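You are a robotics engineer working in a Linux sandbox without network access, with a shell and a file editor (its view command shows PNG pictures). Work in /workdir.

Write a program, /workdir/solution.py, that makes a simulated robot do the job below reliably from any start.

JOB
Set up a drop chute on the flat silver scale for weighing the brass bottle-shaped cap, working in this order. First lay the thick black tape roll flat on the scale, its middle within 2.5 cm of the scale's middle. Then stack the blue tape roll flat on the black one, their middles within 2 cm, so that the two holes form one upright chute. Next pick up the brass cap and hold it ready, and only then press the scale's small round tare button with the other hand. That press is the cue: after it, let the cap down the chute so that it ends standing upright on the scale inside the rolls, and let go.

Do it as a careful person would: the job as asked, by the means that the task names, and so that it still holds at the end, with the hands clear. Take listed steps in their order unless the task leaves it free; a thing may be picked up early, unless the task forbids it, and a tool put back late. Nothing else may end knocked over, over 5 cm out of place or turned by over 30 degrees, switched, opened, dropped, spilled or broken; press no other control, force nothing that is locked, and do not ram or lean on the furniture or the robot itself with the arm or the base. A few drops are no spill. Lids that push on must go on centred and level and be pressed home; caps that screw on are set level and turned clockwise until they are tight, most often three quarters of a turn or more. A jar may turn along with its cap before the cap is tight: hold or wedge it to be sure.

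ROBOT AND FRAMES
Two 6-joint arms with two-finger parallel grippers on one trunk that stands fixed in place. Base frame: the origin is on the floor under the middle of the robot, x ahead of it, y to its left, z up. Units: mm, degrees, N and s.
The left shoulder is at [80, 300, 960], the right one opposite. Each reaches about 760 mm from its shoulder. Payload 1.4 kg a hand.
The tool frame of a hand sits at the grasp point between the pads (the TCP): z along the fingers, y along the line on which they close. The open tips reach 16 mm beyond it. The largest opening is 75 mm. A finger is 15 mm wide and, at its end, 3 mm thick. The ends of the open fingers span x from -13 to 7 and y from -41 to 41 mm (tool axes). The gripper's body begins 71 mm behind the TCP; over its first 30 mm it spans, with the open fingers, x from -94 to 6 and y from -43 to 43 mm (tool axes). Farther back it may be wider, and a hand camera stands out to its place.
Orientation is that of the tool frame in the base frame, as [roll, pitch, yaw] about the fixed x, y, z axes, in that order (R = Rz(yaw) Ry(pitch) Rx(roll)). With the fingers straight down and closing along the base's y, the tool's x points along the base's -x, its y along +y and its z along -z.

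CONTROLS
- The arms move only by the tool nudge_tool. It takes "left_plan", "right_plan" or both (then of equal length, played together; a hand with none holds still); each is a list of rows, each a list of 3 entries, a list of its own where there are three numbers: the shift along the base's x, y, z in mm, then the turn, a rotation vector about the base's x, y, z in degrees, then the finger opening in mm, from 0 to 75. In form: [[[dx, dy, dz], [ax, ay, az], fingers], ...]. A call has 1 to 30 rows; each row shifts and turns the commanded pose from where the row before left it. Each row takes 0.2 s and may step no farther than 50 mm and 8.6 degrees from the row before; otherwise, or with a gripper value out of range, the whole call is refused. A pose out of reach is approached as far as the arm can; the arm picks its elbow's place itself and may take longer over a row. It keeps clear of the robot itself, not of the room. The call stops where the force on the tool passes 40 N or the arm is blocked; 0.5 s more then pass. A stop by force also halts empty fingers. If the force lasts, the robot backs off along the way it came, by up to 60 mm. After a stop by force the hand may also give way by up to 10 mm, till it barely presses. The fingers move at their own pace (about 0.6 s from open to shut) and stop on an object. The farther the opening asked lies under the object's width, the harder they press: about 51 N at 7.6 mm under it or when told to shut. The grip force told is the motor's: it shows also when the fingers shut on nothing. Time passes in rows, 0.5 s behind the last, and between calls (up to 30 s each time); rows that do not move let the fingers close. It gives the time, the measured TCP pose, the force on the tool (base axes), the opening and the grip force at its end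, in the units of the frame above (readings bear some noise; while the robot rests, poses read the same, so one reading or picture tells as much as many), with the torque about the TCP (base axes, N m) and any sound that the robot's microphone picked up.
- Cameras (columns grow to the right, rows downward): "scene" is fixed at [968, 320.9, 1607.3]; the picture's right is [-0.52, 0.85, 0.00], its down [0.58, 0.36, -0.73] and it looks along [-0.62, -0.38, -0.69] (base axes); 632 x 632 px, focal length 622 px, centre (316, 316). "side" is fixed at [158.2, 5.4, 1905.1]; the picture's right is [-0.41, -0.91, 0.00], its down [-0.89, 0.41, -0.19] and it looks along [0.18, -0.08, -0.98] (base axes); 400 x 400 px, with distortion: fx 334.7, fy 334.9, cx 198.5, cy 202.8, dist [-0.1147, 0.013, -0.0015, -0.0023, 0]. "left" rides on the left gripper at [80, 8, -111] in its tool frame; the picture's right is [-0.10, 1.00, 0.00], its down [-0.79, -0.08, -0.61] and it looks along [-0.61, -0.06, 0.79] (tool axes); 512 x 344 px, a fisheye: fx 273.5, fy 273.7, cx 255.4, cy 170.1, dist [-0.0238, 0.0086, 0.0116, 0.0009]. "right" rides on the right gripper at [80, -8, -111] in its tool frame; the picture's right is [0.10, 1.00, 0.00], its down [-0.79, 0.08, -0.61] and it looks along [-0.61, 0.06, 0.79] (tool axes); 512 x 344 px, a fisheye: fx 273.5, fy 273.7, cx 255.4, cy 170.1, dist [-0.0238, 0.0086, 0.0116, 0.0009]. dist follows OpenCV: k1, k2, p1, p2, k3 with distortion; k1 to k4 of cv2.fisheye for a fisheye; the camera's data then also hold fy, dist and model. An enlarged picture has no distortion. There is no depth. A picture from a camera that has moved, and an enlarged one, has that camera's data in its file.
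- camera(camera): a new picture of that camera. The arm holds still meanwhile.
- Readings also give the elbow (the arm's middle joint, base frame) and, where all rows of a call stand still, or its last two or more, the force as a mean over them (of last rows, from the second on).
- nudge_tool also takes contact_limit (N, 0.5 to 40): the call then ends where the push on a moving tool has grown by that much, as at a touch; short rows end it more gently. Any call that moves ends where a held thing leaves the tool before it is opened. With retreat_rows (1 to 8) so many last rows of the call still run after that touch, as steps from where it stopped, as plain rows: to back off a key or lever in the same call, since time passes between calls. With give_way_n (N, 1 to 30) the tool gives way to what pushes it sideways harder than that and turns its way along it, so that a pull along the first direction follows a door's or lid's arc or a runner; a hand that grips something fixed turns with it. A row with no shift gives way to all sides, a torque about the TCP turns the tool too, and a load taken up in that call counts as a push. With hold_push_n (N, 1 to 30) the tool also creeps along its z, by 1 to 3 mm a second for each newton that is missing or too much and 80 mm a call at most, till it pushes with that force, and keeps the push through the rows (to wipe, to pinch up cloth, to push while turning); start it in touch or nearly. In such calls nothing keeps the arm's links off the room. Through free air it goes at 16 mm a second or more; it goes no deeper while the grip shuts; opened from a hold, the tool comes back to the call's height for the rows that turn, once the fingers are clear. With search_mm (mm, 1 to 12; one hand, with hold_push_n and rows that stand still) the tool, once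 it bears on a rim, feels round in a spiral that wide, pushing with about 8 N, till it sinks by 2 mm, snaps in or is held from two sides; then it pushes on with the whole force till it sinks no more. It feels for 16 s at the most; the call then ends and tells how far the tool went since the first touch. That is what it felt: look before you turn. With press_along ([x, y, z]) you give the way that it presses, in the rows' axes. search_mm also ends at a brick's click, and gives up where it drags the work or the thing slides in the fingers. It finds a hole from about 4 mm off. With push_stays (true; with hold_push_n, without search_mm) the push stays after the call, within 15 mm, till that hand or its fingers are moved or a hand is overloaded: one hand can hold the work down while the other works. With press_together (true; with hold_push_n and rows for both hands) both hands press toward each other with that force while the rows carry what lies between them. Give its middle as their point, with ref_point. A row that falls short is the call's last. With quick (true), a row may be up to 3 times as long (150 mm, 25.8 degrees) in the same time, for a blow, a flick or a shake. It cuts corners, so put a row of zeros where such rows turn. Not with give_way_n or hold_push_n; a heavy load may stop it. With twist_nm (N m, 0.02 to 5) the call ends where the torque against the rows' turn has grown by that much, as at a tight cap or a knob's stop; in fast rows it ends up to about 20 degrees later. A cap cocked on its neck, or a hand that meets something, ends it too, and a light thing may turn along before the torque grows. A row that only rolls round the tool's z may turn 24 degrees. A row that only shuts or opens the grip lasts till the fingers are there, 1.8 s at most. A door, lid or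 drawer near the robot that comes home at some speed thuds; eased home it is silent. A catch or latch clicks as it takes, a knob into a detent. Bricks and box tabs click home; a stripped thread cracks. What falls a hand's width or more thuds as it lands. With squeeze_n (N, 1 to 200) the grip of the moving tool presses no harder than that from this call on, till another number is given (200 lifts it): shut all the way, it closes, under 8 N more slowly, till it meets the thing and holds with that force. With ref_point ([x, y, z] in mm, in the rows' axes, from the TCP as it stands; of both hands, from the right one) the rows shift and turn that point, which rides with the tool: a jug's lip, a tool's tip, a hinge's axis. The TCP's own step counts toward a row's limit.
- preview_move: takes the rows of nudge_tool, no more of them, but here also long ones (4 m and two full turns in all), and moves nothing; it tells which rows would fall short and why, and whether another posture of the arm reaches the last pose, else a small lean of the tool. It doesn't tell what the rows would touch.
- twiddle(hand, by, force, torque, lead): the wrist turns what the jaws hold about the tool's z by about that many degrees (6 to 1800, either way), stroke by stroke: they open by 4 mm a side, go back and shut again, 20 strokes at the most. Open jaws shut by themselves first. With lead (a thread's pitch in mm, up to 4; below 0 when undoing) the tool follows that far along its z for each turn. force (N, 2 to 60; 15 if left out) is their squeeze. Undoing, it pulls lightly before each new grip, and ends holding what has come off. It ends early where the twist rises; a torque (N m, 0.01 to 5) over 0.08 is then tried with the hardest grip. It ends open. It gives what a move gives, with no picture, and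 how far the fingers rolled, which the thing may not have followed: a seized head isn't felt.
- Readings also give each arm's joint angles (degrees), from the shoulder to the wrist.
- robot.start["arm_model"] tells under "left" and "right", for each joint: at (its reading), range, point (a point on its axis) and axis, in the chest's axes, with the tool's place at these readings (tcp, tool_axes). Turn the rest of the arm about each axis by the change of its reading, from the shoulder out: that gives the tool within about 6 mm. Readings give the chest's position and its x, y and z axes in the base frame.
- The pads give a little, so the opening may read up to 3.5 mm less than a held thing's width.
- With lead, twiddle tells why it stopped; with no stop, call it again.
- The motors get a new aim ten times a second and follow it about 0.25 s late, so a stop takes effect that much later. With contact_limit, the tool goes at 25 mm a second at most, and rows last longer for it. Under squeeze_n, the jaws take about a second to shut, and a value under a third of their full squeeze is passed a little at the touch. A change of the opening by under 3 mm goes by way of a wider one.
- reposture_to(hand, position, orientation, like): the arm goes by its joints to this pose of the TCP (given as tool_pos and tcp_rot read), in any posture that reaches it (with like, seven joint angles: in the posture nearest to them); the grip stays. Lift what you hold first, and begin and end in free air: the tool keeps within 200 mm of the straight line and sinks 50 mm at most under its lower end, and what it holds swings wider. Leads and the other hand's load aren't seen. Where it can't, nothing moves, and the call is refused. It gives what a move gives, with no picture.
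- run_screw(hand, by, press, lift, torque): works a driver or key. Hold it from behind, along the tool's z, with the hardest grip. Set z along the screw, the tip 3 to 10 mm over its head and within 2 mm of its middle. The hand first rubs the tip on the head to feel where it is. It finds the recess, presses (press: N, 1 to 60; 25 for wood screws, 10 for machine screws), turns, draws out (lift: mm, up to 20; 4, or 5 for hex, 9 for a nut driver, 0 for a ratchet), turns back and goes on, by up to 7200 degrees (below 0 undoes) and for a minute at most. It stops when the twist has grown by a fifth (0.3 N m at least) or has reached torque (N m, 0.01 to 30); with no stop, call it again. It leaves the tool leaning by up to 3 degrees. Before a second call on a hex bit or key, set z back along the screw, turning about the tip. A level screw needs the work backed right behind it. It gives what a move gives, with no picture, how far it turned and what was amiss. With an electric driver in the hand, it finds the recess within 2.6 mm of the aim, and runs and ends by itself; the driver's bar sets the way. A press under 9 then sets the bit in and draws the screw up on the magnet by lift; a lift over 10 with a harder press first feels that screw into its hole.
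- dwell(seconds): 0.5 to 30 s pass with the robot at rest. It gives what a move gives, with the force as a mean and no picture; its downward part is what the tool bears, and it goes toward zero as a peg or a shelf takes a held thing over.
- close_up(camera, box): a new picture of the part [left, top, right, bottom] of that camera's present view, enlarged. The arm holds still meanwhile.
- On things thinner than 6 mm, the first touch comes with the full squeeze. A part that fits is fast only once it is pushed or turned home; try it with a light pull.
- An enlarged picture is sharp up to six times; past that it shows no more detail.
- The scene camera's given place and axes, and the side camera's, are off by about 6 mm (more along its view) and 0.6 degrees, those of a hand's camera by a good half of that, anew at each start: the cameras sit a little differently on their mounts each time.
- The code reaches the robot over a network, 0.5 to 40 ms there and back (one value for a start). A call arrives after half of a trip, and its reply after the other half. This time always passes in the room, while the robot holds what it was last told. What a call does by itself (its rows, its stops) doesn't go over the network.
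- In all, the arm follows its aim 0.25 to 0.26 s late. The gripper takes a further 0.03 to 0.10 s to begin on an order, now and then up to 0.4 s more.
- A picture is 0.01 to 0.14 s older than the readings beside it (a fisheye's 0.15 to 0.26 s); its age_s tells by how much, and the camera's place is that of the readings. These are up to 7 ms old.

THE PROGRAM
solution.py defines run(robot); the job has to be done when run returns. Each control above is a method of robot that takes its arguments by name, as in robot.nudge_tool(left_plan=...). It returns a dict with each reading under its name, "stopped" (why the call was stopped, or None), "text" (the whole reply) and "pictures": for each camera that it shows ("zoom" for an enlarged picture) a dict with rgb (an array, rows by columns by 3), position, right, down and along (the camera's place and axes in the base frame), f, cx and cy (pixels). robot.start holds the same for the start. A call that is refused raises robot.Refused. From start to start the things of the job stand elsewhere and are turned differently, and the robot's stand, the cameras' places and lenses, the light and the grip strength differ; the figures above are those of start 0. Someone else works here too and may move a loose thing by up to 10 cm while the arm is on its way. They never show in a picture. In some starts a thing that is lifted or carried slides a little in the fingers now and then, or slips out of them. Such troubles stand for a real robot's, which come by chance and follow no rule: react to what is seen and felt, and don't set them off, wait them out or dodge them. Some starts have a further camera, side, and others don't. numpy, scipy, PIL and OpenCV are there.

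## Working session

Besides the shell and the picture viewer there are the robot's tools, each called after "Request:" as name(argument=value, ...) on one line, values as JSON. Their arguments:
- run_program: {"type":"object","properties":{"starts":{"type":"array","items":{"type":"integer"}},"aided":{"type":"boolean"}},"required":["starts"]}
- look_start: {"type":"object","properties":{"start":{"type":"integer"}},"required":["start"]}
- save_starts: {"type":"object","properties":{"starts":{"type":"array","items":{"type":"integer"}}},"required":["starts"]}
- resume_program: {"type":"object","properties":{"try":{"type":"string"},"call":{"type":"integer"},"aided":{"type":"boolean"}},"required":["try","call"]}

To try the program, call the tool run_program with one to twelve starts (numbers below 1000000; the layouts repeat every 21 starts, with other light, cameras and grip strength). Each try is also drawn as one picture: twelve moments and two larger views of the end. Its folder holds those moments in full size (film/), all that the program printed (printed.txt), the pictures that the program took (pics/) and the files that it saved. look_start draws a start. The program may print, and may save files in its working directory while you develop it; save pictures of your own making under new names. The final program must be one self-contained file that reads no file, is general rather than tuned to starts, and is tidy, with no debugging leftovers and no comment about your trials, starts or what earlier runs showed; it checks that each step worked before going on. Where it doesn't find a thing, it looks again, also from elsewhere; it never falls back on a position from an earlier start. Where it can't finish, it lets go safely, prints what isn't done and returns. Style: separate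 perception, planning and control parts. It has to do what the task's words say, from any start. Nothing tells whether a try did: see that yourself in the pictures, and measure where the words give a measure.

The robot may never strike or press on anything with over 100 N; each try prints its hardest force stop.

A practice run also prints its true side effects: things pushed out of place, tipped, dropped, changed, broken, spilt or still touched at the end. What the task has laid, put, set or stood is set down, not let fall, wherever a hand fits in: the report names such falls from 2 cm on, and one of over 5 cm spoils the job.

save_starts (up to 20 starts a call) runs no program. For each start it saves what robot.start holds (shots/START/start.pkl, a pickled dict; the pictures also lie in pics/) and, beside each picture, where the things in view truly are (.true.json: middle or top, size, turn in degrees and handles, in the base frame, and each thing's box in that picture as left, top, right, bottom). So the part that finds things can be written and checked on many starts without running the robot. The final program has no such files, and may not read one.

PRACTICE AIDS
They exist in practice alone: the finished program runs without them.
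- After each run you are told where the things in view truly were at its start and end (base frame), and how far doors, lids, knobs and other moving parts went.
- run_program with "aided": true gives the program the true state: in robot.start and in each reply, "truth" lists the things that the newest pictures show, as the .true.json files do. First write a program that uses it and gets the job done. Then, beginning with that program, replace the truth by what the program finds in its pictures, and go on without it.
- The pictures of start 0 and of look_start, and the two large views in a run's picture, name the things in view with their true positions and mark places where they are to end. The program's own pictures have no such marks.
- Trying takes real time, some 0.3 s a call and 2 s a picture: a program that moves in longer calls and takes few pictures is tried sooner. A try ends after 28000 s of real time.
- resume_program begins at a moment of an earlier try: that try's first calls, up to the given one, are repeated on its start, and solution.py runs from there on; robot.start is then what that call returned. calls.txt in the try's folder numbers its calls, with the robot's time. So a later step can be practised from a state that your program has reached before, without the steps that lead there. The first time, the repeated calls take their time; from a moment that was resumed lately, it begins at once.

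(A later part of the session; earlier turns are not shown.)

View /workdir/runs/010_start3/film.png

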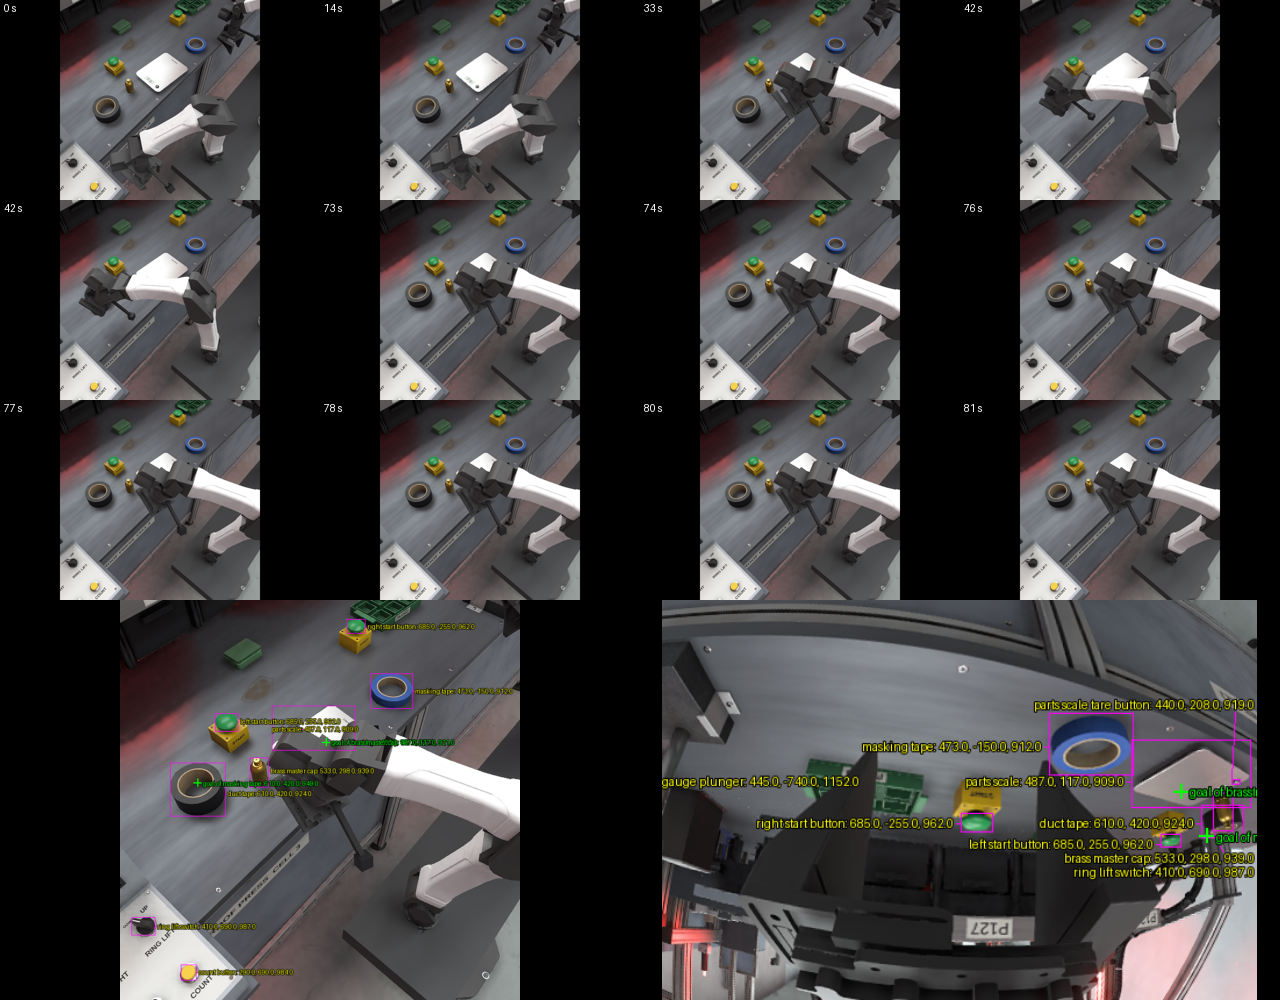

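Request:
run_program(starts=[8,9,10,11,12,13,14,15,16,17,18,20], aided=true)

```text
start 8: the program ran to its end; ended at 55 s after 30 calls; force stops 0; side effects: none; picture: runs/011_start8/film.png
truly, at the start (base frame, mm): duct tape middle [543.0, 279.0, 924.0], turned 121.0 degrees; parts scale middle [536.0, -17.0, 909.0], turned 16.0 degrees; masking tape middle [457.0, -333.0, 912.0], turned -67.0 degrees; brass master cap middle [688.0, 66.0, 939.0], turned -127.0 degrees; parts scale tare button middle [613.0, -84.0, 919.0], slid to -0.0 (shut 0.0, open 2.0); ring lift switch middle [360.0, 640.0, 987.0], turned to 0.0 degrees (shut 0.0, open 60.0); count button middle [240.0, 640.0, 984.0], slid to -0.0 (shut 0.0, open 4.0); left start button middle [635.0, 205.0, 962.0], slid to -0.0 (shut 0.0, open 4.0); gauge plunger middle [395.0, -790.0, 1152.0], slid to -0.0 (shut 0.0, open 32.0); park button middle [240.0, 710.0, 984.0], slid to -0.0 (shut 0.0, open 4.0); right start button middle [635.0, -305.0, 962.0], slid to -0.0 (shut 0.0, open 4.0); red light switch middle [360.0, 740.0, 987.0], turned to 60.0 degrees (shut 0.0, open 60.0)
truly, at the end (base frame, mm): duct tape middle [543.0, 279.0, 924.0], turned 121.0 degrees; parts scale middle [536.0, -17.0, 909.0], turned 16.0 degrees; masking tape middle [457.0, -333.0, 912.0], turned -67.0 degrees; brass master cap middle [688.0, 66.0, 939.0], turned -127.0 degrees; parts scale tare button middle [613.0, -84.0, 919.0], slid to -0.0 (shut 0.0, open 2.0); count button middle [240.0, 640.0, 984.0], slid to -0.0 (shut 0.0, open 4.0); ring lift switch middle [360.0, 640.0, 987.0], turned to 0.0 degrees (shut 0.0, open 60.0); park button middle [240.0, 710.0, 984.0], slid to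 -0.0 (shut 0.0, open 4.0); right start button middle [635.0, -305.0, 962.0], slid to -0.0 (shut 0.0, open 4.0); red light switch middle [360.0, 740.0, 987.0], turned to 60.0 degrees (shut 0.0, open 60.0); left start button middle [635.0, 205.0, 962.0], slid to -0.0 (shut 0.0, open 4.0); gauge plunger middle [395.0, -790.0, 1152.0], slid to -0.0 (shut 0.0, open 32.0); pocket tray middle [668.0, -510.0, 915.0], turned -93.0 degrees
truly, parts that move: parts scale tare button slides from 0 (shut) to 2 (open) mm: -0 at the start, -0 to -0 on the way, -0 at the end; ring lift switch turns from 0 (shut) to 60 (open) degrees: 0 at the start, 0 to 0 on the way, 0 at the end; count button slides from 0 (shut) to 4 (open) mm: -0 at the start, -0 to -0 on the way, -0 at the end; left start button slides from 0 (shut) to 4 (open) mm: -0 at the start, -0 to -0 on the way, -0 at the end; gauge plunger slides from 0 (shut) to 32 (open) mm: -0 at the start, -0 to -0 on the way, -0 at the end; park button slides from 0 (shut) to 4 (open) mm: -0 at the start, -0 to -0 on the way, -0 at the end; right start button slides from 0 (shut) to 4 (open) mm: -0 at the start, -0 to -0 on the way, -0 at the end; red light switch turns from 0 (shut) to 60 (open) degrees: 60 at the start, 60 to 60 on the way, 60 at the end
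Setback: no grip reaches the black roll.
Setback: no grip reaches the black roll.
Setback: no grip reaches the black roll.
Setback: no grip reaches the black roll.
Setback: no grip reaches the black roll.
Setback: no grip reaches the black roll.
Setback: no grip reaches the black roll.
Setback: no grip reaches the black roll.
Setback: no grip reaches the black roll.
Setback: no grip reaches the black roll.
Setback: no grip reaches the black roll.
Setback: no grip reaches the black roll.
Setback: no grip reaches the black roll.
Setback: no grip reaches the black roll.
Setback: no grip reaches the black roll.
Setback: no grip reaches the black roll.
Not done: the black roll onto the scale
calls 30 real 203 setbacks 16

start 9: the program ran to its end; ended at 195 s after 132 calls; force stops 0; side effects: none; picture: runs/011_start9/film.png
truly, at the start (base frame, mm): duct tape middle [514.0, 382.0, 924.0], turned 104.0 degrees; parts scale middle [542.0, 138.0, 909.0], turned -158.0 degrees; masking tape middle [567.0, -90.0, 912.0], turned -52.0 degrees; brass master cap middle [661.0, 371.0, 939.0], turned -27.0 degrees; parts scale tare button middle [459.0, 197.0, 919.0], slid to -0.0 (shut 0.0, open 2.0); count button middle [290.0, 690.0, 984.0], slid to -0.0 (shut 0.0, open 4.0); park button middle [290.0, 760.0, 984.0], slid to -0.0 (shut 0.0, open 4.0); ring lift switch middle [410.0, 690.0, 987.0], turned to 0.0 degrees (shut 0.0, open 60.0); load button middle [290.0, 830.0, 984.0], slid to -0.0 (shut 0.0, open 4.0); red light switch middle [410.0, 790.0, 987.0], turned to 60.0 degrees (shut 0.0, open 60.0); right start button middle [685.0, -255.0, 962.0], slid to -0.0 (shut 0.0, open 4.0); lane dial middle [290.0, 926.0, 986.0], turned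 to 0.0 degrees (shut 0.0, open 150.0); pocket tray middle [718.0, -460.0, 915.0], turned -93.0 degrees; air pressure knob middle [410.0, 900.0, 986.0], turned to 180.0 degrees (shut 0.0, open 270.0)
truly, at the end (base frame, mm): duct tape middle [542.0, 139.0, 942.0], turned 69.0 degrees; parts scale middle [542.0, 138.0, 909.0], turned -158.0 degrees; masking tape middle [545.0, 137.0, 978.0], turned -28.0 degrees; brass master cap middle [544.0, 137.0, 957.0], turned -65.0 degrees; parts scale tare button middle [459.0, 197.0, 919.0], slid to -0.0 (shut 0.0, open 2.0); ring lift switch middle [410.0, 690.0, 987.0], turned to 0.0 degrees (shut 0.0, open 60.0); gauge plunger middle [445.0, -740.0, 1152.0], slid to -0.0 (shut 0.0, open 32.0); right start button middle [685.0, -255.0, 962.0], slid to -0.0 (shut 0.0, open 4.0); left start button middle [685.0, 255.0, 962.0], slid to -0.0 (shut 0.0, open 4.0); red light switch middle [410.0, 790.0, 987.0], turned to 60.0 degrees (shut 0.0, open 60.0)
truly, parts that move: parts scale tare button slides from 0 (shut) to 2 (open) mm: -0 at the start, -0 to 2 on the way, -0 at the end; count button slides from 0 (shut) to 4 (open) mm: -0 at the start, -0 to -0 on the way, -0 at the end; park button slides from 0 (shut) to 4 (open) mm: -0 at the start, -0 to -0 on the way, -0 at the end; ring lift switch turns from 0 (shut) to 60 (open) degrees: 0 at the start, 0 to 0 on the way, 0 at the end; load button slides from 0 (shut) to 4 (open) mm: -0 at the start, -0 to -0 on the way, -0 at the end; red light switch turns from 0 (shut) to 60 (open) degrees: 60 at the start, 60 to 60 on the way, 60 at the end; right start button slides from 0 (shut) to 4 (open) mm: -0 at the start, -0 to -0 on the way, -0 at the end; lane dial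 turns from 0 (shut) to 150 (open) degrees: 0 at the start, 0 to 0 on the way, 0 at the end
Done: the chute stands on the tared scale, with the cap upright in it.
calls 132 real 309 setbacks 0

start 10: the program ran to its end; ended at 187 s after 134 calls; force stops 0; side effects: none; picture: runs/011_start10/film.png
truly, at the start (base frame, mm): duct tape middle [497.0, 145.0, 924.0], turned -85.0 degrees; parts scale middle [564.0, -95.0, 909.0], turned -76.0 degrees; masking tape middle [512.0, -278.0, 912.0], turned -85.0 degrees; brass master cap middle [619.0, 151.0, 939.0], turned 33.0 degrees; parts scale tare button middle [494.0, -169.0, 919.0], slid to -0.0 (shut 0.0, open 2.0); right start button middle [685.0, -255.0, 962.0], slid to -0.0 (shut 0.0, open 4.0); left start button middle [685.0, 255.0, 962.0], slid to -0.0 (shut 0.0, open 4.0); pocket tray middle [718.0, -460.0, 915.0], turned -93.0 degrees
truly, at the end (base frame, mm): duct tape middle [561.0, -96.0, 942.0], turned -105.0 degrees; parts scale middle [564.0, -95.0, 909.0], turned -76.0 degrees; masking tape middle [561.0, -94.0, 978.0], turned -64.0 degrees; brass master cap middle [563.0, -96.0, 957.0], turned 4.0 degrees; parts scale tare button middle [494.0, -169.0, 919.0], slid to -0.0 (shut 0.0, open 2.0); ring lift switch middle [410.0, 690.0, 987.0], turned to 0.0 degrees (shut 0.0, open 60.0); gauge plunger middle [445.0, -740.0, 1152.0], slid to -0.0 (shut 0.0, open 32.0); right start button middle [685.0, -255.0, 962.0], slid to -0.0 (shut 0.0, open 4.0); left start button middle [685.0, 255.0, 962.0], slid to -0.0 (shut 0.0, open 4.0); red light switch middle [410.0, 790.0, 987.0], turned to 60.0 degrees (shut 0.0, open 60.0)
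truly, parts that move: parts scale tare button slides from 0 (shut) to 2 (open) mm: -0 at the start, -0 to 2 on the way, -0 at the end; right start button slides from 0 (shut) to 4 (open) mm: -0 at the start, -0 to -0 on the way, -0 at the end; left start button slides from 0 (shut) to 4 (open) mm: -0 at the start, -0 to -0 on the way, -0 at the end; ring lift switch turns from 0 (shut) to 60 (open) degrees: 0 at the start, 0 to 0 on the way, 0 at the end; red light switch turns from 0 (shut) to 60 (open) degrees: 60 at the start, 60 to 60 on the way, 60 at the end; gauge plunger slides from 0 (shut) to 32 (open) mm: -0 at the start, -0 to -0 on the way, -0 at the end; count button slides from 0 (shut) to 4 (open) mm: -0 at the start, -0 to -0 on the way, -0 at the end; park button slides from 0 (shut) to 4 (open) mm: -0 at the start, -0 to -0 on the way, -0 at the end
Done: the chute stands on the tared scale, with the cap upright in it.
calls 134 real 291 setbacks 0

start 11: the program ran to its end; ended at 192 s after 106 calls; force stops 0; side effects: none; picture: runs/011_start11/film.png
truly, at the start (base frame, mm): duct tape middle [436.0, 210.0, 924.0], turned 150.0 degrees; parts scale middle [501.0, -76.0, 909.0], turned -113.0 degrees; masking tape middle [527.0, -296.0, 912.0], turned -163.0 degrees; brass master cap middle [732.0, 165.0, 939.0], turned 77.0 degrees; parts scale tare button middle [400.0, -94.0, 919.0], slid to -0.0 (shut 0.0, open 2.0); left start button middle [685.0, 355.0, 962.0], slid to -0.0 (shut 0.0, open 4.0); right start button middle [685.0, -155.0, 962.0], slid to -0.0 (shut 0.0, open 4.0); pocket tray middle [718.0, -360.0, 915.0], turned -93.0 degrees; count button middle [290.0, 790.0, 984.0], slid to -0.0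 (shut 0.0, open 4.0); ring lift switch middle [410.0, 790.0, 987.0], turned to 0.0 degrees (shut 0.0, open 60.0)
truly, at the end (base frame, mm): duct tape middle [501.0, -76.0, 942.0], turned 130.0 degrees; parts scale middle [501.0, -76.0, 909.0], turned -113.0 degrees; masking tape middle [504.0, -73.0, 978.0], turned -139.0 degrees; brass master cap middle [732.0, 165.0, 939.0], turned 77.0 degrees; parts scale tare button middle [400.0, -94.0, 919.0], slid to -0.0 (shut 0.0, open 2.0); gauge plunger middle [445.0, -640.0, 1152.0], slid to -0.0 (shut 0.0, open 32.0); left start button middle [685.0, 355.0, 962.0], slid to -0.0 (shut 0.0, open 4.0); count button middle [290.0, 790.0, 984.0], slid to -0.0 (shut 0.0, open 4.0); ring lift switch middle [410.0, 790.0, 987.0], turned to 0.0 degrees (shut 0.0, open 60.0)
truly, parts that move: parts scale tare button slides from 0 (shut) to 2 (open) mm: -0 at the start, -0 to -0 on the way, -0 at the end; left start button slides from 0 (shut) to 4 (open) mm: -0 at the start, -0 to -0 on the way, -0 at the end; right start button slides from 0 (shut) to 4 (open) mm: -0 at the start, -0 to -0 on the way, -0 at the end; count button slides from 0 (shut) to 4 (open) mm: -0 at the start, -0 to -0 on the way, -0 at the end; ring lift switch turns from 0 (shut) to 60 (open) degrees: 0 at the start, 0 to 0 on the way, 0 at the end; gauge plunger slides from 0 (shut) to 32 (open) mm: -0 at the start, -0 to -0 on the way, -0 at the end
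Setback: no grip reaches the brass cap.
Setback: no grip reaches the brass cap.
Setback: no grip reaches the brass cap.
Setback: no grip reaches the brass cap.
Setback: no grip reaches the brass cap.
Setback: no grip reaches the brass cap.
Setback: no grip reaches the brass cap.
Setback: no grip reaches the brass cap.
Setback: no grip reaches the brass cap.
Setback: no grip reaches the brass cap.
Setback: no grip reaches the brass cap.
Setback: no grip reaches the brass cap.
Setback: no grip reaches the brass cap.
Setback: no grip reaches the brass cap.
Not done: taring, and the cap into the chute
calls 106 real 397 setbacks 14

start 12: the program ran to its end; ended at 242 s after 144 calls; force stops 0; side effects: none; picture: runs/011_start12/film.png
truly, at the start (base frame, mm): duct tape middle [476.0, 373.0, 924.0], turned 109.0 degrees; parts scale middle [495.0, 107.0, 909.0], turned -178.0 degrees; masking tape middle [542.0, -84.0, 912.0], turned -2.0 degrees; brass master cap middle [676.0, 201.0, 939.0], turned 28.0 degrees; parts scale tare button middle [437.0, 191.0, 919.0], slid to -0.0 (shut 0.0, open 2.0); count button middle [290.0, 690.0, 984.0], slid to -0.0 (shut 0.0, open 4.0); ring lift switch middle [410.0, 690.0, 987.0], turned to 0.0 degrees (shut 0.0, open 60.0); red light switch middle [410.0, 790.0, 987.0], turned to 60.0 degrees (shut 0.0, open 60.0); right start button middle [685.0, -255.0, 962.0], slid to -0.0 (shut 0.0, open 4.0); pocket tray middle [718.0, -460.0, 915.0], turned -93.0 degrees
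truly, at the end (base frame, mm): duct tape middle [495.0, 106.0, 942.0], turned 71.0 degrees; parts scale middle [495.0, 107.0, 909.0], turned -178.0 degrees; masking tape middle [494.0, 106.0, 978.0], turned 4.0 degrees; brass master cap middle [496.0, 106.0, 957.0], turned 26.0 degrees; parts scale tare button middle [437.0, 191.0, 919.0], slid to -0.0 (shut 0.0, open 2.0); count button middle [290.0, 690.0, 984.0], slid to -0.0 (shut 0.0, open 4.0); ring lift switch middle [410.0, 690.0, 987.0], turned to 0.0 degrees (shut 0.0, open 60.0); gauge plunger middle [445.0, -740.0, 1152.0], slid to -0.0 (shut 0.0, open 32.0); right start button middle [685.0, -255.0, 962.0], slid to -0.0 (shut 0.0, open 4.0); left start button middle [685.0, 255.0, 962.0], slid to -0.0 (shut 0.0, open 4.0)
truly, parts that move: parts scale tare button slides from 0 (shut) to 2 (open) mm: -0 at the start, -0 to 2 on the way, -0 at the end; count button slides from 0 (shut) to 4 (open) mm: -0 at the start, -0 to -0 on the way, -0 at the end; ring lift switch turns from 0 (shut) to 60 (open) degrees: 0 at the start, 0 to 0 on the way, 0 at the end; red light switch turns from 0 (shut) to 60 (open) degrees: 60 at the start, 60 to 60 on the way, 60 at the end; right start button slides from 0 (shut) to 4 (open) mm: -0 at the start, -0 to -0 on the way, -0 at the end; left start button slides from 0 (shut) to 4 (open) mm: -0 at the start, -0 to -0 on the way, -0 at the end; gauge plunger slides from 0 (shut) to 32 (open) mm: -0 at the start, -0 to -0 on the way, -0 at the end; park button slides from 0 (shut) to 4 (open) mm: -0 at the start, -0 to -0 on the way, -0 at the end
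Done: the chute stands on the tared scale, with the cap upright in it.
calls 144 real 386 setbacks 0

start 13: the program ran to its end; ended at 193 s after 131 calls; force stops 0; side effects: none; picture: runs/011_start13/film.png
truly, at the start (base frame, mm): duct tape middle [534.0, 384.0, 924.0], turned -138.0 degrees; parts scale middle [411.0, 35.0, 909.0], turned -178.0 degrees; masking tape middle [517.0, -178.0, 912.0], turned 172.0 degrees; brass master cap middle [699.0, 146.0, 939.0], turned -122.0 degrees; parts scale tare button middle [353.0, 119.0, 919.0], slid to -0.0 (shut 0.0, open 2.0); gauge plunger middle [395.0, -590.0, 1152.0], slid to -0.0 (shut 0.0, open 32.0); count button middle [240.0, 840.0, 984.0], slid to -0.0 (shut 0.0, open 4.0); ring lift switch middle [360.0, 840.0, 987.0], turned to 0.0 degrees (shut 0.0, open 60.0); park button middle [240.0, 910.0, 984.0], slid to -0.0 (shut 0.0, open 4.0); left start button middle [635.0, 405.0, 962.0], slid to -0.0 (shut 0.0, open 4.0)
truly, at the end (base frame, mm): duct tape middle [411.0, 34.0, 942.0], turned -168.0 degrees; parts scale middle [411.0, 35.0, 909.0], turned -178.0 degrees; masking tape middle [412.0, 37.0, 978.0], turned -160.0 degrees; brass master cap middle [418.0, 35.0, 957.0], turned -144.0 degrees; parts scale tare button middle [353.0, 119.0, 919.0], slid to -0.0 (shut 0.0, open 2.0); gauge plunger middle [395.0, -590.0, 1152.0], slid to -0.0 (shut 0.0, open 32.0); left start button middle [635.0, 405.0, 962.0], slid to -0.0 (shut 0.0, open 4.0); pocket tray middle [668.0, -310.0, 915.0], turned -93.0 degrees
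truly, parts that move: parts scale tare button slides from 0 (shut) to 2 (open) mm: -0 at the start, -0 to 2 on the way, -0 at the end; gauge plunger slides from 0 (shut) to 32 (open) mm: -0 at the start, -0 to -0 on the way, -0 at the end; count button slides from 0 (shut) to 4 (open) mm: -0 at the start, -0 to -0 on the way, -0 at the end; ring lift switch turns from 0 (shut) to 60 (open) degrees: 0 at the start, 0 to 0 on the way, 0 at the end; park button slides from 0 (shut) to 4 (open) mm: -0 at the start, -0 to -0 on the way, -0 at the end; left start button slides from 0 (shut) to 4 (open) mm: -0 at the start, -0 to -0 on the way, -0 at the end; right start button slides from 0 (shut) to 4 (open) mm: -0 at the start, -0 to -0 on the way, -0 at the end
Done: the chute stands on the tared scale, with the cap upright in it.
calls 131 real 291 setbacks 0

start 14: the program ran to its end; ended at 143 s after 101 calls; force stops 0; side effects: cap master is still touched; picture: runs/011_start14/film.png
truly, at the start (base frame, mm): duct tape middle [536.0, 209.0, 924.0], turned -161.0 degrees; parts scale middle [544.0, -96.0, 909.0], turned -97.0 degrees; masking tape middle [507.0, -362.0, 912.0], turned 26.0 degrees; brass master cap middle [582.0, 45.0, 939.0], turned -14.0 degrees; parts scale tare button middle [452.0, -140.0, 919.0], slid to -0.0 (shut 0.0, open 2.0); left start button middle [685.0, 305.0, 962.0], slid to -0.0 (shut 0.0, open 4.0); right start button middle [685.0, -205.0, 962.0], slid to -0.0 (shut 0.0, open 4.0); pocket tray middle [718.0, -410.0, 915.0], turned -93.0 degrees
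truly, at the end (base frame, mm): duct tape middle [544.0, -98.0, 942.0], turned 157.0 degrees; parts scale middle [544.0, -96.0, 909.0], turned -97.0 degrees; masking tape middle [543.0, -97.0, 978.0], turned 54.0 degrees; brass master cap middle [576.0, 42.0, 976.0], turned -17.0 degrees; parts scale tare button middle [452.0, -140.0, 919.0], slid to -0.0 (shut 0.0, open 2.0); right start button middle [685.0, -205.0, 962.0], slid to -0.0 (shut 0.0, open 4.0); left start button middle [685.0, 305.0, 962.0], slid to -0.0 (shut 0.0, open 4.0); scouring sponge middle [890.0, -163.0, 916.0]
truly, parts that move: parts scale tare button slides from 0 (shut) to 2 (open) mm: -0 at the start, -0 to -0 on the way, -0 at the end; left start button slides from 0 (shut) to 4 (open) mm: -0 at the start, -0 to -0 on the way, -0 at the end; right start button slides from 0 (shut) to 4 (open) mm: -0 at the start, -0 to -0 on the way, -0 at the end; ring lift switch turns from 0 (shut) to 60 (open) degrees: 0 at the start, 0 to 0 on the way, 0 at the end; gauge plunger slides from 0 (shut) to 32 (open) mm: -0 at the start, -0 to -0 on the way, -0 at the end
Setback: no free way for the left hand.
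in route
    raise Setback(f"no free way for the {self.side} hand")
<run_path>.Setback: no free way for the left hand

During handling of the above exception, another exception occurred:

Traceback (most recent call last):
  File "solution.py", line 1627, in run
    try: _run(_Robot(robot))
         ~~~~^^^^^^^^^^^^^^^
  File "solution.py", line 1562, in run
    Job(robot).do()
    ~~~~~~~~~~~~~^^
  File "solution.py", line 1557, in do
    self.recover()
    ~~~~~~~~~~~~^^
  File "solution.py", line 1615, in outer
    try: r = inner(self, *a, **k)
             ~~~~~^^^^^^^^^^^^^^^
  File "solution.py", line 1501, in recover
    raise RuntimeError("still holding")
RuntimeError: still holding

calls 101 real 252 setbacks 2

start 15: the program ran to its end; ended at 125 s after 94 calls; force stops 0; side effects: cap master is still touched; picture: runs/011_start15/film.png
truly, at the start (base frame, mm): duct tape middle [518.0, 34.0, 924.0], turned 178.0 degrees; parts scale middle [491.0, -198.0, 909.0], turned -87.0 degrees; masking tape middle [556.0, -446.0, 912.0], turned -93.0 degrees; brass master cap middle [644.0, -37.0, 939.0], turned 90.0 degrees; parts scale tare button middle [408.0, -257.0, 919.0], slid to -0.0 (shut 0.0, open 2.0); right start button middle [685.0, -305.0, 962.0], slid to -0.0 (shut 0.0, open 4.0); left start button middle [685.0, 205.0, 962.0], slid to -0.0 (shut 0.0, open 4.0)
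truly, at the end (base frame, mm): duct tape middle [493.0, -197.0, 942.0], turned 159.0 degrees; parts scale middle [491.0, -198.0, 909.0], turned -87.0 degrees; masking tape middle [492.0, -196.0, 978.0], turned -65.0 degrees; brass master cap middle [636.0, -39.0, 971.0], turned 90.0 degrees; parts scale tare button middle [408.0, -257.0, 919.0], slid to -0.0 (shut 0.0, open 2.0); left start button middle [685.0, 205.0, 962.0], slid to -0.0 (shut 0.0, open 4.0); right start button middle [685.0, -305.0, 962.0], slid to -0.0 (shut 0.0, open 4.0); count button middle [290.0, 640.0, 984.0], slid to -0.0 (shut 0.0, open 4.0); ring lift switch middle [410.0, 640.0, 987.0], turned to 0.0 degrees (shut 0.0, open 60.0); scouring sponge middle [890.0, -307.0, 916.0]; red light switch middle [410.0, 740.0, 987.0], turned to 60.0 degrees (shut 0.0, open 60.0)
truly, parts that move: parts scale tare button slides from 0 (shut) to 2 (open) mm: -0 at the start, -0 to -0 on the way, -0 at the end; right start button slides from 0 (shut) to 4 (open) mm: -0 at the start, -0 to -0 on the way, -0 at the end; left start button slides from 0 (shut) to 4 (open) mm: -0 at the start, -0 to -0 on the way, -0 at the end; count button slides from 0 (shut) to 4 (open) mm: -0 at the start, -0 to -0 on the way, -0 at the end; ring lift switch turns from 0 (shut) to 60 (open) degrees: 0 at the start, 0 to 0 on the way, 0 at the end; red light switch turns from 0 (shut) to 60 (open) degrees: 60 at the start, 60 to 60 on the way, 60 at the end; park button slides from 0 (shut) to 4 (open) mm: -0 at the start, -0 to -0 on the way, -0 at the end; gauge plunger slides from 0 (shut) to 32 (open) mm: -0 at the start, -0 to -0 on the way, -0 at the end
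Setback: no free way for the left hand.
in route
    raise Setback(f"no free way for the {self.side} hand")
<run_path>.Setback: no free way for the left hand

During handling of the above exception, another exception occurred:

Traceback (most recent call last):
  File "solution.py", line 1627, in run
    try: _run(_Robot(robot))
         ~~~~^^^^^^^^^^^^^^^
  File "solution.py", line 1562, in run
    Job(robot).do()
    ~~~~~~~~~~~~~^^
  File "solution.py", line 1557, in do
    self.recover()
    ~~~~~~~~~~~~^^
  File "solution.py", line 1615, in outer
    try: r = inner(self, *a, **k)
             ~~~~~^^^^^^^^^^^^^^^
  File "solution.py", line 1501, in recover
    raise RuntimeError("still holding")
RuntimeError: still holding

calls 94 real 220 setbacks 2

start 16: the program ran to its end; ended at 184 s after 127 calls; force stops 0; side effects: none; picture: runs/011_start16/film.png
truly, at the start (base frame, mm): duct tape middle [610.0, 198.0, 924.0], turned 55.0 degrees; parts scale middle [482.0, -77.0, 909.0], turned -127.0 degrees; masking tape middle [452.0, -341.0, 912.0], turned -81.0 degrees; brass master cap middle [672.0, -7.0, 939.0], turned 104.0 degrees; parts scale tare button middle [380.0, -70.0, 919.0], slid to -0.0 (shut 0.0, open 2.0); count button middle [290.0, 490.0, 984.0], slid to -0.0 (shut 0.0, open 4.0); ring lift switch middle [410.0, 490.0, 987.0], turned to 0.0 degrees (shut 0.0, open 60.0); park button middle [290.0, 560.0, 984.0], slid to -0.0 (shut 0.0, open 4.0); load button middle [290.0, 630.0, 984.0], slid to -0.0 (shut 0.0, open 4.0); right start button middle [685.0, -455.0, 962.0], slid to -0.0 (shut 0.0, open 4.0); lane dial middle [290.0, 726.0, 986.0], turned to 0.0 degrees (shut 0.0, open 150.0)
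truly, at the end (base frame, mm): duct tape middle [484.0, -80.0, 942.0], turned 21.0 degrees; parts scale middle [482.0, -77.0, 909.0], turned -127.0 degrees; masking tape middle [484.0, -77.0, 978.0], turned -47.0 degrees; brass master cap middle [486.0, -79.0, 957.0], turned 89.0 degrees; parts scale tare button middle [380.0, -70.0, 919.0], slid to -0.0 (shut 0.0, open 2.0); count button middle [290.0, 490.0, 984.0], slid to -0.0 (shut 0.0, open 4.0); ring lift switch middle [410.0, 490.0, 987.0], turned to 0.0 degrees (shut 0.0, open 60.0); park button middle [290.0, 560.0, 984.0], slid to -0.0 (shut 0.0, open 4.0); red light switch middle [410.0, 590.0, 987.0], turned to 60.0 degrees (shut 0.0, open 60.0); load button middle [290.0, 630.0, 984.0], slid to -0.0 (shut 0.0, open 4.0); air pressure knob middle [410.0, 700.0, 986.0], turned to 180.0 degrees (shut 0.0, open 270.0); lane dial middle [290.0, 726.0, 986.0], turned to 0.0 degrees (shut 0.0, open 150.0); right start button middle [685.0, -455.0, 962.0], slid to -0.0 (shut 0.0, open 4.0)
truly, parts that move: parts scale tare button slides from 0 (shut) to 2 (open) mm: -0 at the start, -0 to 2 on the way, -0 at the end; count button slides from 0 (shut) to 4 (open) mm: -0 at the start, -0 to -0 on the way, -0 at the end; ring lift switch turns from 0 (shut) to 60 (open) degrees: 0 at the start, 0 to 0 on the way, 0 at the end; park button slides from 0 (shut) to 4 (open) mm: -0 at the start, -0 to -0 on the way, -0 at the end; load button slides from 0 (shut) to 4 (open) mm: -0 at the start, -0 to -0 on the way, -0 at the end; right start button slides from 0 (shut) to 4 (open) mm: -0 at the start, -0 to -0 on the way, -0 at the end; lane dial turns from 0 (shut) to 150 (open) degrees: 0 at the start, 0 to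 0 on the way, 0 at the end; red light switch turns from 0 (shut) to 60 (open) degrees: 60 at the start, 60 to 60 on the way, 60 at the end
Done: the chute stands on the tared scale, with the cap upright in it.
calls 127 real 287 setbacks 0

start 17: the program ran to its end; ended at 180 s after 125 calls; force stops 0; side effects: none; picture: runs/011_start17/film.png
truly, at the start (base frame, mm): duct tape middle [379.0, 234.0, 924.0], turned -97.0 degrees; parts scale middle [464.0, -12.0, 909.0], turned -87.0 degrees; masking tape middle [503.0, -316.0, 912.0], turned 180.0 degrees; brass master cap middle [682.0, 45.0, 939.0], turned 145.0 degrees; parts scale tare button middle [381.0, -71.0, 919.0], slid to -0.0 (shut 0.0, open 2.0); gauge plunger middle [395.0, -690.0, 1152.0], slid to -0.0 (shut 0.0, open 32.0); left start button middle [635.0, 305.0, 962.0], slid to -0.0 (shut 0.0, open 4.0); ring lift switch middle [360.0, 740.0, 987.0], turned to 0.0 degrees (shut 0.0, open 60.0)
truly, at the end (base frame, mm): duct tape middle [464.0, -12.0, 942.0], turned -117.0 degrees; parts scale middle [464.0, -12.0, 909.0], turned -87.0 degrees; masking tape middle [466.0, -10.0, 978.0], turned -140.0 degrees; brass master cap middle [465.0, -12.0, 957.0], turned 136.0 degrees; parts scale tare button middle [381.0, -71.0, 919.0], slid to -0.0 (shut 0.0, open 2.0); gauge plunger middle [395.0, -690.0, 1152.0], slid to -0.0 (shut 0.0, open 32.0); left start button middle [635.0, 305.0, 962.0], slid to -0.0 (shut 0.0, open 4.0); count button middle [240.0, 740.0, 984.0], slid to -0.0 (shut 0.0, open 4.0); ring lift switch middle [360.0, 740.0, 987.0], turned to 0.0 degrees (shut 0.0, open 60.0); right start button middle [635.0, -205.0, 962.0], slid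 to -0.0 (shut 0.0, open 4.0); pocket tray middle [668.0, -410.0, 915.0], turned -93.0 degrees
truly, parts that move: parts scale tare button slides from 0 (shut) to 2 (open) mm: -0 at the start, -0 to 2 on the way, -0 at the end; gauge plunger slides from 0 (shut) to 32 (open) mm: -0 at the start, -0 to -0 on the way, -0 at the end; left start button slides from 0 (shut) to 4 (open) mm: -0 at the start, -0 to -0 on the way, -0 at the end; ring lift switch turns from 0 (shut) to 60 (open) degrees: 0 at the start, 0 to 0 on the way, 0 at the end; right start button slides from 0 (shut) to 4 (open) mm: -0 at the start, -0 to -0 on the way, -0 at the end; count button slides from 0 (shut) to 4 (open) mm: -0 at the start, -0 to -0 on the way, -0 at the end
Done: the chute stands on the tared scale, with the cap upright in it.
calls 125 real 300 setbacks 0

start 18: the program ran to its end; ended at 234 s after 162 calls; force stops 0; side effects: none; picture: runs/011_start18/film.png
truly, at the start (base frame, mm): duct tape middle [555.0, 302.0, 924.0], turned 126.0 degrees; parts scale middle [574.0, 51.0, 909.0], turned -29.0 degrees; masking tape middle [471.0, -310.0, 912.0], turned -159.0 degrees; brass master cap middle [769.0, 211.0, 939.0], turned 18.0 degrees; parts scale tare button middle [580.0, -51.0, 919.0], slid to -0.0 (shut 0.0, open 2.0); right start button middle [685.0, -255.0, 962.0], slid to -0.0 (shut 0.0, open 4.0); left start button middle [685.0, 255.0, 962.0], slid to -0.0 (shut 0.0, open 4.0); count button middle [290.0, 690.0, 984.0], slid to -0.0 (shut 0.0, open 4.0); ring lift switch middle [410.0, 690.0, 987.0], turned to 0.0 degrees (shut 0.0, open 60.0); pocket tray middle [718.0, -460.0, 915.0], turned -93.0 degrees
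truly, at the end (base frame, mm): duct tape middle [574.0, 49.0, 942.0], turned 72.0 degrees; parts scale middle [574.0, 51.0, 909.0], turned -29.0 degrees; masking tape middle [572.0, 50.0, 978.0], turned -132.0 degrees; brass master cap middle [572.0, 51.0, 957.0], turned -10.0 degrees; parts scale tare button middle [580.0, -51.0, 919.0], slid to -0.0 (shut 0.0, open 2.0); count button middle [290.0, 690.0, 984.0], slid to -0.0 (shut 0.0, open 4.0); ring lift switch middle [410.0, 690.0, 987.0], turned to 0.0 degrees (shut 0.0, open 60.0); gauge plunger middle [445.0, -740.0, 1152.0], slid to -0.0 (shut 0.0, open 32.0); right start button middle [685.0, -255.0, 962.0], slid to -0.0 (shut 0.0, open 4.0); left start button middle [685.0, 255.0, 962.0], slid to -0.0 (shut 0.0, open 4.0); red light switch middle [410.0, 790.0, 987.0], turned to 60.0 degrees (shut 0.0, open 60.0)
truly, parts that move: parts scale tare button slides from 0 (shut) to 2 (open) mm: -0 at the start, -0 to 2 on the way, -0 at the end; right start button slides from 0 (shut) to 4 (open) mm: -0 at the start, -0 to -0 on the way, -0 at the end; left start button slides from 0 (shut) to 4 (open) mm: -0 at the start, -0 to -0 on the way, -0 at the end; count button slides from 0 (shut) to 4 (open) mm: -0 at the start, -0 to -0 on the way, -0 at the end; ring lift switch turns from 0 (shut) to 60 (open) degrees: 0 at the start, 0 to 0 on the way, 0 at the end; gauge plunger slides from 0 (shut) to 32 (open) mm: -0 at the start, -0 to -0 on the way, -0 at the end; red light switch turns from 0 (shut) to 60 (open) degrees: 60 at the start, 60 to 60 on the way, 60 at the end
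Setback: the left hand was stopped: stopped in row 11 (left hand): the held thing left the tool; the commanded pose is now the measured one.
Done: the chute stands on the tared scale, with the cap upright in it.
calls 162 real 343 setbacks 1

start 20: the program ran to its end; ended at 187 s after 131 calls; force stops 0; side effects: none; picture: runs/011_start20/film.png
truly, at the start (base frame, mm): duct tape middle [433.0, 179.0, 924.0], turned 147.0 degrees; parts scale middle [465.0, -53.0, 909.0], turned -92.0 degrees; masking tape middle [502.0, -227.0, 912.0], turned 175.0 degrees; brass master cap middle [650.0, 94.0, 939.0], turned -101.0 degrees; parts scale tare button middle [377.0, -106.0, 919.0], slid to -0.0 (shut 0.0, open 2.0); gauge plunger middle [395.0, -590.0, 1152.0], slid to -0.0 (shut 0.0, open 32.0); left start button middle [635.0, 405.0, 962.0], slid to -0.0 (shut 0.0, open 4.0)
truly, at the end (base frame, mm): duct tape middle [464.0, -55.0, 942.0], turned 124.0 degrees; parts scale middle [465.0, -53.0, 909.0], turned -92.0 degrees; masking tape middle [466.0, -53.0, 978.0], turned -163.0 degrees; brass master cap middle [466.0, -55.0, 957.0], turned -122.0 degrees; parts scale tare button middle [378.0, -106.0, 919.0], slid to -0.0 (shut 0.0, open 2.0); gauge plunger middle [395.0, -590.0, 1152.0], slid to -0.0 (shut 0.0, open 32.0); left start button middle [635.0, 405.0, 962.0], slid to -0.0 (shut 0.0, open 4.0); pocket tray middle [668.0, -310.0, 915.0], turned -93.0 degrees
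truly, parts that move: parts scale tare button slides from 0 (shut) to 2 (open) mm: -0 at the start, -0 to 2 on the way, -0 at the end; gauge plunger slides from 0 (shut) to 32 (open) mm: -0 at the start, -0 to -0 on the way, -0 at the end; left start button slides from 0 (shut) to 4 (open) mm: -0 at the start, -0 to -0 on the way, -0 at the end; right start button slides from 0 (shut) to 4 (open) mm: -0 at the start, -0 to -0 on the way, -0 at the end
Done: the chute stands on the tared scale, with the cap upright in it.
calls 131 real 326 setbacks 0
```

```bash
cd /workdir; echo 8; head -26 runs/011_start8/log.txt | cut -c1-200; echo 11; grep -n "find\|pick " runs/011_start11/log.txt | head -14| cut -c1-200; grep -B8 -m1 "!!" runs/011_start11/log.txt | cut -c1-200; for s in 14 15; do echo $s;  grep -B14 -m1 "!!" runs/011_start$s/log.txt | cut -c1-200; done
```

```text
8
  0 == prepare
  1 -- find  black roll scene True 10.6s
  2 -- find  blue roll scene True 18.7s
  3 -- find  scale scene True 45.5s
  7 -- find  brass cap scene False 64.3s
  8 -- find  start button 1 scene True 7.3s
  9 -- find  start button 2 scene True 7.2s
 10 -- find  brass cap side True 3.7s
 10 LOOK scene   bla:0.99 blu:1.00e[-3 4 0]lean0/0 sca:0.83e[385 -160 0]lean0/0 b1:0.90 b2:0.88 bra:0.74>[-0 6 -0]e[-6 4 -0]lean0/0 
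 10 LOOK side   bla:0.96>[-5 0 -0]e[-7 4 -0]lean0/0 blu:0.89>[-5 -0 -0]e[-8 4 0]lean0/0 sca:0.00>[-5 0 0]e[380 -160 0]lean0/0 b1:0.98>[-5 0 -0] b2:0.97>[-5 -0 -0] bra:0.59e[-8 4 0]lean0/0 
 10 == park left
 11 t44 l 9 cmd [-16.2 67.6 51.6] lag [-0.9 -0.0 0.0] F [2 1 2] w 75.0 75.0  
 12 LOOK left   bla:0.83>[2 -3 0] blu:0.69>[2 -2 0]e[-6 1 0]lean0/0 b1:0.88>[2 -2 -0] b2:1.00>[2 -2 -0] corr [-5.0 2.0 -1.6 -0.8 1.3 1.8]
 12 == park right
 13 t46 r 9 cmd [53.2 93.6 50.4] lag [-0.5 -2.3 -0.7] F [2 -2 2] w 75.0 75.0  
 14 LOOK right   bla:0.60 blu:0.98 sca:0.00e[384 -162 0]lean0/0 b1:0.98 b2:0.89 corr [-4.9 3.6 -2.1 -0.2 1.7 0.6]
 14 == survey
 14 == park left
 14 == park right
 15 LOOK scene   bla:1.00 blu:1.00 sca:0.86e[384 -162 0]lean0/0 b1:0.90 b2:0.88 bra:0.77e[-5 2 0]lean0/0 
 15 == pick_up black roll
 15 -- pick left black roll cost inf at [525 325 935] az 19 tilt 20 roll 0 0.8s
 15 -- pick right black roll cost inf at [556 324 935] az -20 tilt 20 roll 0 0.1s
 15 !! pick_up black roll Setback('no grip reaches the black roll')
 15 == recover
 15 == survey
11
2:  1 -- find  black roll scene True 3.3s
3:  2 -- find  blue roll scene True 7.0s
4:  3 -- find  scale scene True 16.3s
5:  7 -- find  brass cap scene False 84.5s
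6:  8 -- find  start button 1 scene True 12.9s
7:  9 -- find  start button 2 scene True 13.8s
8: 12 -- find  brass cap side False 64.9s
23: 22 -- find  brass cap scene True 40.2s
25: 22 -- pick left black roll cost inf at [440 255 935] az -7 tilt 20 roll 0 0.3s
26: 22 -- pick right black roll cost 0.15 at [468 177 945] az 47 tilt 60 roll -0 0.2s
52: 47 -- find  scale scene True 14.1s
75: 63 -- pick left blue roll cost inf at [564 -321 924] az -122 tilt 20 roll -0 0.2s
76: 63 -- pick right blue roll cost 0.13 at [512 -342 923] az -14 tilt 35 roll -0 0.5s
114: 93 -- pick left brass cap cost inf at [617 416 895] az -64 tilt 123 roll 5 0.1s
 92 t185 r 15 cmd [-213.0 -249.3 44.8] lag [2.6 0.1 0.1] F [2 -0 2] w 46.0 45.6  
 92 == survey
 92 == park left
 92 == park right
 93 LOOK scene   bla:0.69 blu:1.00 b1:0.93 b2:0.87 bra:0.97e[-94 212 -38]lean94/0 sca:0.99 
 93 == pick_up brass cap
 93 -- pick left brass cap cost inf at [617 416 895] az -64 tilt 123 roll 5 0.1s
 93 -- pick right brass cap cost inf at [615 415 896] az -41 tilt 117 roll -38 0.1s
 93 !! pick_up brass cap Setback('no grip reaches the brass cap')
14
 89 t130 r 6 cmd [0.1 0.1 -20.6] lag [-1.0 0.1 3.5] F [6 4 1] w 40.0 39.6  
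 90 t131 r 4 cmd [1.0 -0.1 -7.7] lag [0.2 0.9 4.7] F [4 2 2] w 40.0 39.6  
 91 t132 r 3 cmd [-0.2 -0.9 -4.7] lag [0.1 0.4 3.1] F [0 0 -0] w 40.0 39.6  
 92 t133 r 3 cmd [-0.1 -0.4 -3.1] lag [0.2 0.4 2.3] F [3 2 2] w 40.0 39.6  
 93 t134 r 3 cmd [-0.2 -0.4 -2.3] lag [-1.0 -1.2 0.2] F [-4 -2 -1] w 40.0 39.6  
 94 LOOK right   blu:0.95 bra:0.91 b2:0.95 corr [-0.8 0.9 0.4 -0.0 -0.1 0.1]
 95 t136 r 3 cmd [0.0 0.0 0.0] lag [-0.1 0.3 0.1] F [-1 -1 0] w 0.0 14.1  
 96 t138 r 6 cmd [-0.1 -0.1 35.0] lag [-5.9 -4.2 -17.9] F [-5 -4 -3] w 0.0 14.1  
 97 t139 r 5 cmd [-0.0 -0.0 17.4] lag [1.0 1.4 2.7] F [-7 -5 -5] w 0.0 13.9  
 98 LOOK scene   blu:1.00 sca:0.98 bra:0.92e[0 -1 -0]lean3/2 b1:0.94 
 99 LOOK right   blu:1.00 bra:0.86e[1 0 0]lean3/2 b2:0.95 corr [-0.4 -0.3 -0.3 -0.2 -0.0 -0.0]
 99 == press_tare left right
 99 -- touch left cost 1.54 at [438 -137 927] az -27 tilt 70 roll 68 0.4s
100 t142 l 3 cmd [0.0 0.0 0.0] lag [0.0 -0.7 0.1] F [2 2 1] w 0.0 0.0  
100 !! press_tare left right Setback('no free way for the left hand')
15
 82 t113 r 7 cmd [1.0 1.9 -31.2] lag [-0.3 1.7 -17.5] F [8 5 2] w 40.0 40.3  
 83 t114 r 5 cmd [0.3 -1.8 13.5] lag [-0.3 0.2 -0.1] F [5 2 1] w 40.0 40.3  
 84 LOOK scene   sca:1.00 bra:0.85 b1:0.86 b2:0.89 
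 85 LOOK right   bra:1.00 b1:0.98 corr [-0.4 -0.0 -1.0 -0.1 0.1 0.1]
 86 t116 r 6 cmd [0.8 -0.2 -20.0] lag [1.2 -0.0 2.6] F [7 3 2] w 40.0 40.3  
 87 t118 r 4 cmd [-1.3 -0.1 -6.6] lag [-0.4 0.2 0.1] F [6 4 0] w 40.0 40.3  
 88 LOOK right   bra:0.97 b1:0.95 corr [-0.9 0.5 -0.1 0.1 -0.0 -0.0]
 89 t119 r 3 cmd [0.0 0.0 0.0] lag [-0.1 0.1 -0.2] F [6 4 1] w 0.0 14.0  
 90 t121 r 6 cmd [-0.1 -0.1 35.0] lag [-5.6 -3.1 -4.0] F [-8 -4 -5] w 0.0 13.7  
 91 LOOK scene   sca:1.00 bra:0.88e[0 -6 -1]lean1/2 b1:0.86 b2:0.89 
 92 LOOK right   bra:0.90e[0 -5 0]lean1/2 b1:1.00 corr [-0.3 0.1 0.5 0.0 0.1 0.1]
 92 == press_tare left right
 92 -- touch left cost 1.38 at [398 -247 927] az -65 tilt 70 roll 68 0.2s
 93 t123 l 3 cmd [0.0 0.0 0.0] lag [0.2 -0.2 0.1] F [1 -0 1] w 0.0 0.0  
 93 !! press_tare left right Setback('no free way for the left hand')
```

```bash
cd /workdir && grep -B16 -A32 -m1 "!!" runs/011_start18/log.txt | cut -c1-260
```

```text
 17 LOOK left   bla:0.98 sca:0.67 bra:0.89 b1:0.92 b2:0.85 corr [0.3 2.5 -0.6 0.4 0.5 -0.1]
 18 t41 l 7 cmd [5.0 -4.7 -25.9] lag [3.7 1.3 7.3] F [0 0 3] w 46.0 45.9  
 19 t42 l 5 cmd [-3.6 -1.3 -11.3] lag [1.8 -1.7 0.4] F [0 0 2] w 46.0 45.9  
 20 LOOK scene   bla:0.98 blu:0.99 sca:0.99 bra:0.80 b1:1.00 b2:0.82 
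 21 LOOK left   bla:0.90 sca:0.71 bra:0.94 b1:0.79 b2:0.97 corr [0.1 0.3 0.2 -0.0 0.1 0.0]
 22 t45 l 7 cmd [-1.7 1.3 -26.6] lag [-0.6 -0.9 -0.2] F [-0 1 2] w 46.0 45.9  
 23 t46 l 3 cmd [0.6 0.9 -3.8] lag [-1.0 0.5 0.0] F [-0 -1 2] w 46.0 45.9  
 24 LOOK left   bla:0.91 sca:0.65 bra:0.85 b2:0.81 corr [-0.0 -0.9 0.1 0.1 0.0 -0.0]
 25 t48 l 3 cmd [0.0 0.0 0.0] lag [0.5 0.0 0.5] F [-3 0 2] w 0.0 22.1  
 26 t50 l 6 cmd [-0.3 0.0 35.0] lag [-9.5 0.5 -30.4] F [-1 0 -5] w 0.0 22.1  
 27 t52 l 6 cmd [-0.2 0.0 29.8] lag [0.9 -0.6 -2.3] F [-0 -0 -5] w 0.0 22.1  
 28 LOOK scene   bla:0.96e[3 0 1]lean5/4 blu:0.99 sca:0.99 bra:0.81 b1:1.00 b2:0.82 
 29 LOOK left   bla:0.91e[3 0 2]lean5/4 sca:0.71 bra:0.84 b2:0.94 corr [-0.3 0.0 -0.4 0.1 0.3 0.0]
 29 == set_down left scale
 29 -- place left -32.84666194793132 0.1s
 30 t55 l 16 cmd [2.7 -246.7 21.7] lag [19.9 96.7 22.3] F [4 -2 1] w 0.0 0.0  {'stopped': 'stopped in row 11 (left hand): the held thing left the tool; the commanded pose is now the measured one', 'stopped in row 11 (left hand)': 'the held thing left the tool;
 30 !! set_down left scale Setback('the left hand was stopped: stopped in row 11 (left hand): the held thing left the tool; the commanded pose is now the measured one')
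 30 == recover
 31 t56 l 3 cmd [0.0 0.0 0.0] lag [0.3 0.4 -0.8] F [4 -2 1] w 40.0 39.9  
 32 t58 l 6 cmd [-0.2 0.1 24.5] lag [-0.6 1.0 -2.9] F [-1 0 -3] w 40.0 39.9  
 32 == survey
 32 == park left
 33 t62 l 17 cmd [-277.3 271.0 41.9] lag [2.1 2.4 7.2] F [2 -1 2] w 40.0 39.9  
 33 == park right
 34 LOOK scene   blu:0.99 sca:0.92 bra:0.80 b1:1.00 b2:0.84 
 36 -- find  black roll scene True 4.1s
 36 == pick_up black roll
 36 -- pick left black roll cost 0.02 at [586 170 960] az -12 tilt 48 roll -11 0.7s
 36 -- pick right black roll cost inf at [606 256 937] az -52 tilt 24 roll -11 0.1s
 37 t65 l 3 cmd [0.0 0.0 0.0] lag [-1.2 -0.5 -0.7] F [-0 -0 -0] w 46.0 45.9  
 38 t69 l 16 cmd [293.5 -211.3 -66.2] lag [-2.3 1.1 0.5] F [-6 2 -2] w 46.0 45.9  
 39 LOOK scene   blu:0.99 sca:0.94 bra:0.80 b1:1.00 b2:0.82 bla:0.90 
 40 LOOK left   sca:0.85 bra:0.69 b1:0.97 b2:0.86 bla:0.96 corr [-0.2 0.6 -0.4 0.3 0.0 0.0]
 41 t72 l 7 cmd [2.6 -2.3 -27.2] lag [2.3 -0.4 5.8] F [0 0 1] w 46.0 45.9  
 42 t73 l 5 cmd [-2.3 0.4 -9.8] lag [-0.2 0.2 -2.6] F [0 0 0] w 46.0 45.9  
 43 LOOK scene   blu:0.99 sca:0.96 bra:0.80 b1:1.00 b2:0.83 bla:0.88 
 44 LOOK left   sca:0.64 b1:0.94 b2:0.97 bla:0.90 corr [0.1 0.2 -0.3 0.1 0.1 0.1]
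 45 t76 l 6 cmd [0.3 -0.5 -23.3] lag [1.3 -0.9 3.4] F [1 1 2] w 46.0 45.9  
 46 t77 l 4 cmd [-1.2 1.0 -7.5] lag [-1.2 0.2 -2.2] F [-0 -0 2] w 46.0 45.9  
 47 t78 l 3 cmd [1.2 -0.2 2.2] lag [-1.2 0.2 -2.2] F [-2 1 -1] w 46.0 45.9  
 48 t79 l 3 cmd [1.2 -0.2 2.3] lag [-1.0 -0.1 -1.7] F [-4 2 -2] w 46.0 45.9  
 49 LOOK left   sca:0.64 b1:0.86 b2:0.97 bla:0.61 corr [0.1 -0.3 0.1 0.0 0.1 0.1]
 50 t81 l 3 cmd [0.0 0.0 0.0] lag [0.2 0.5 0.1] F [-4 1 -1] w 0.0 21.4  
 51 t83 l 6 cmd [-0.3 0.1 35.0] lag [-6.0 0.8 -16.9] F [-5 2 -4] w 0.0 21.4  
 52 t85 l 5 cmd [-0.1 0.0 16.4] lag [0.2 0.3 -1.7] F [-4 1 -4] w 0.0 21.4  
 53 LOOK scene   blu:0.99 sca:0.98 bra:0.80 b1:1.00 b2:0.83 bla:0.92e[3 1 1]lean12/12 
 54 LOOK left   sca:0.70 b2:0.94 bla:0.87e[3 0 -0]lean12/12 corr [-0.6 -0.1 -0.7 0.1 0.0 -0.0]
 54 == set_down left scale
 54 -- place left -32.84562386639773 0.1s
```

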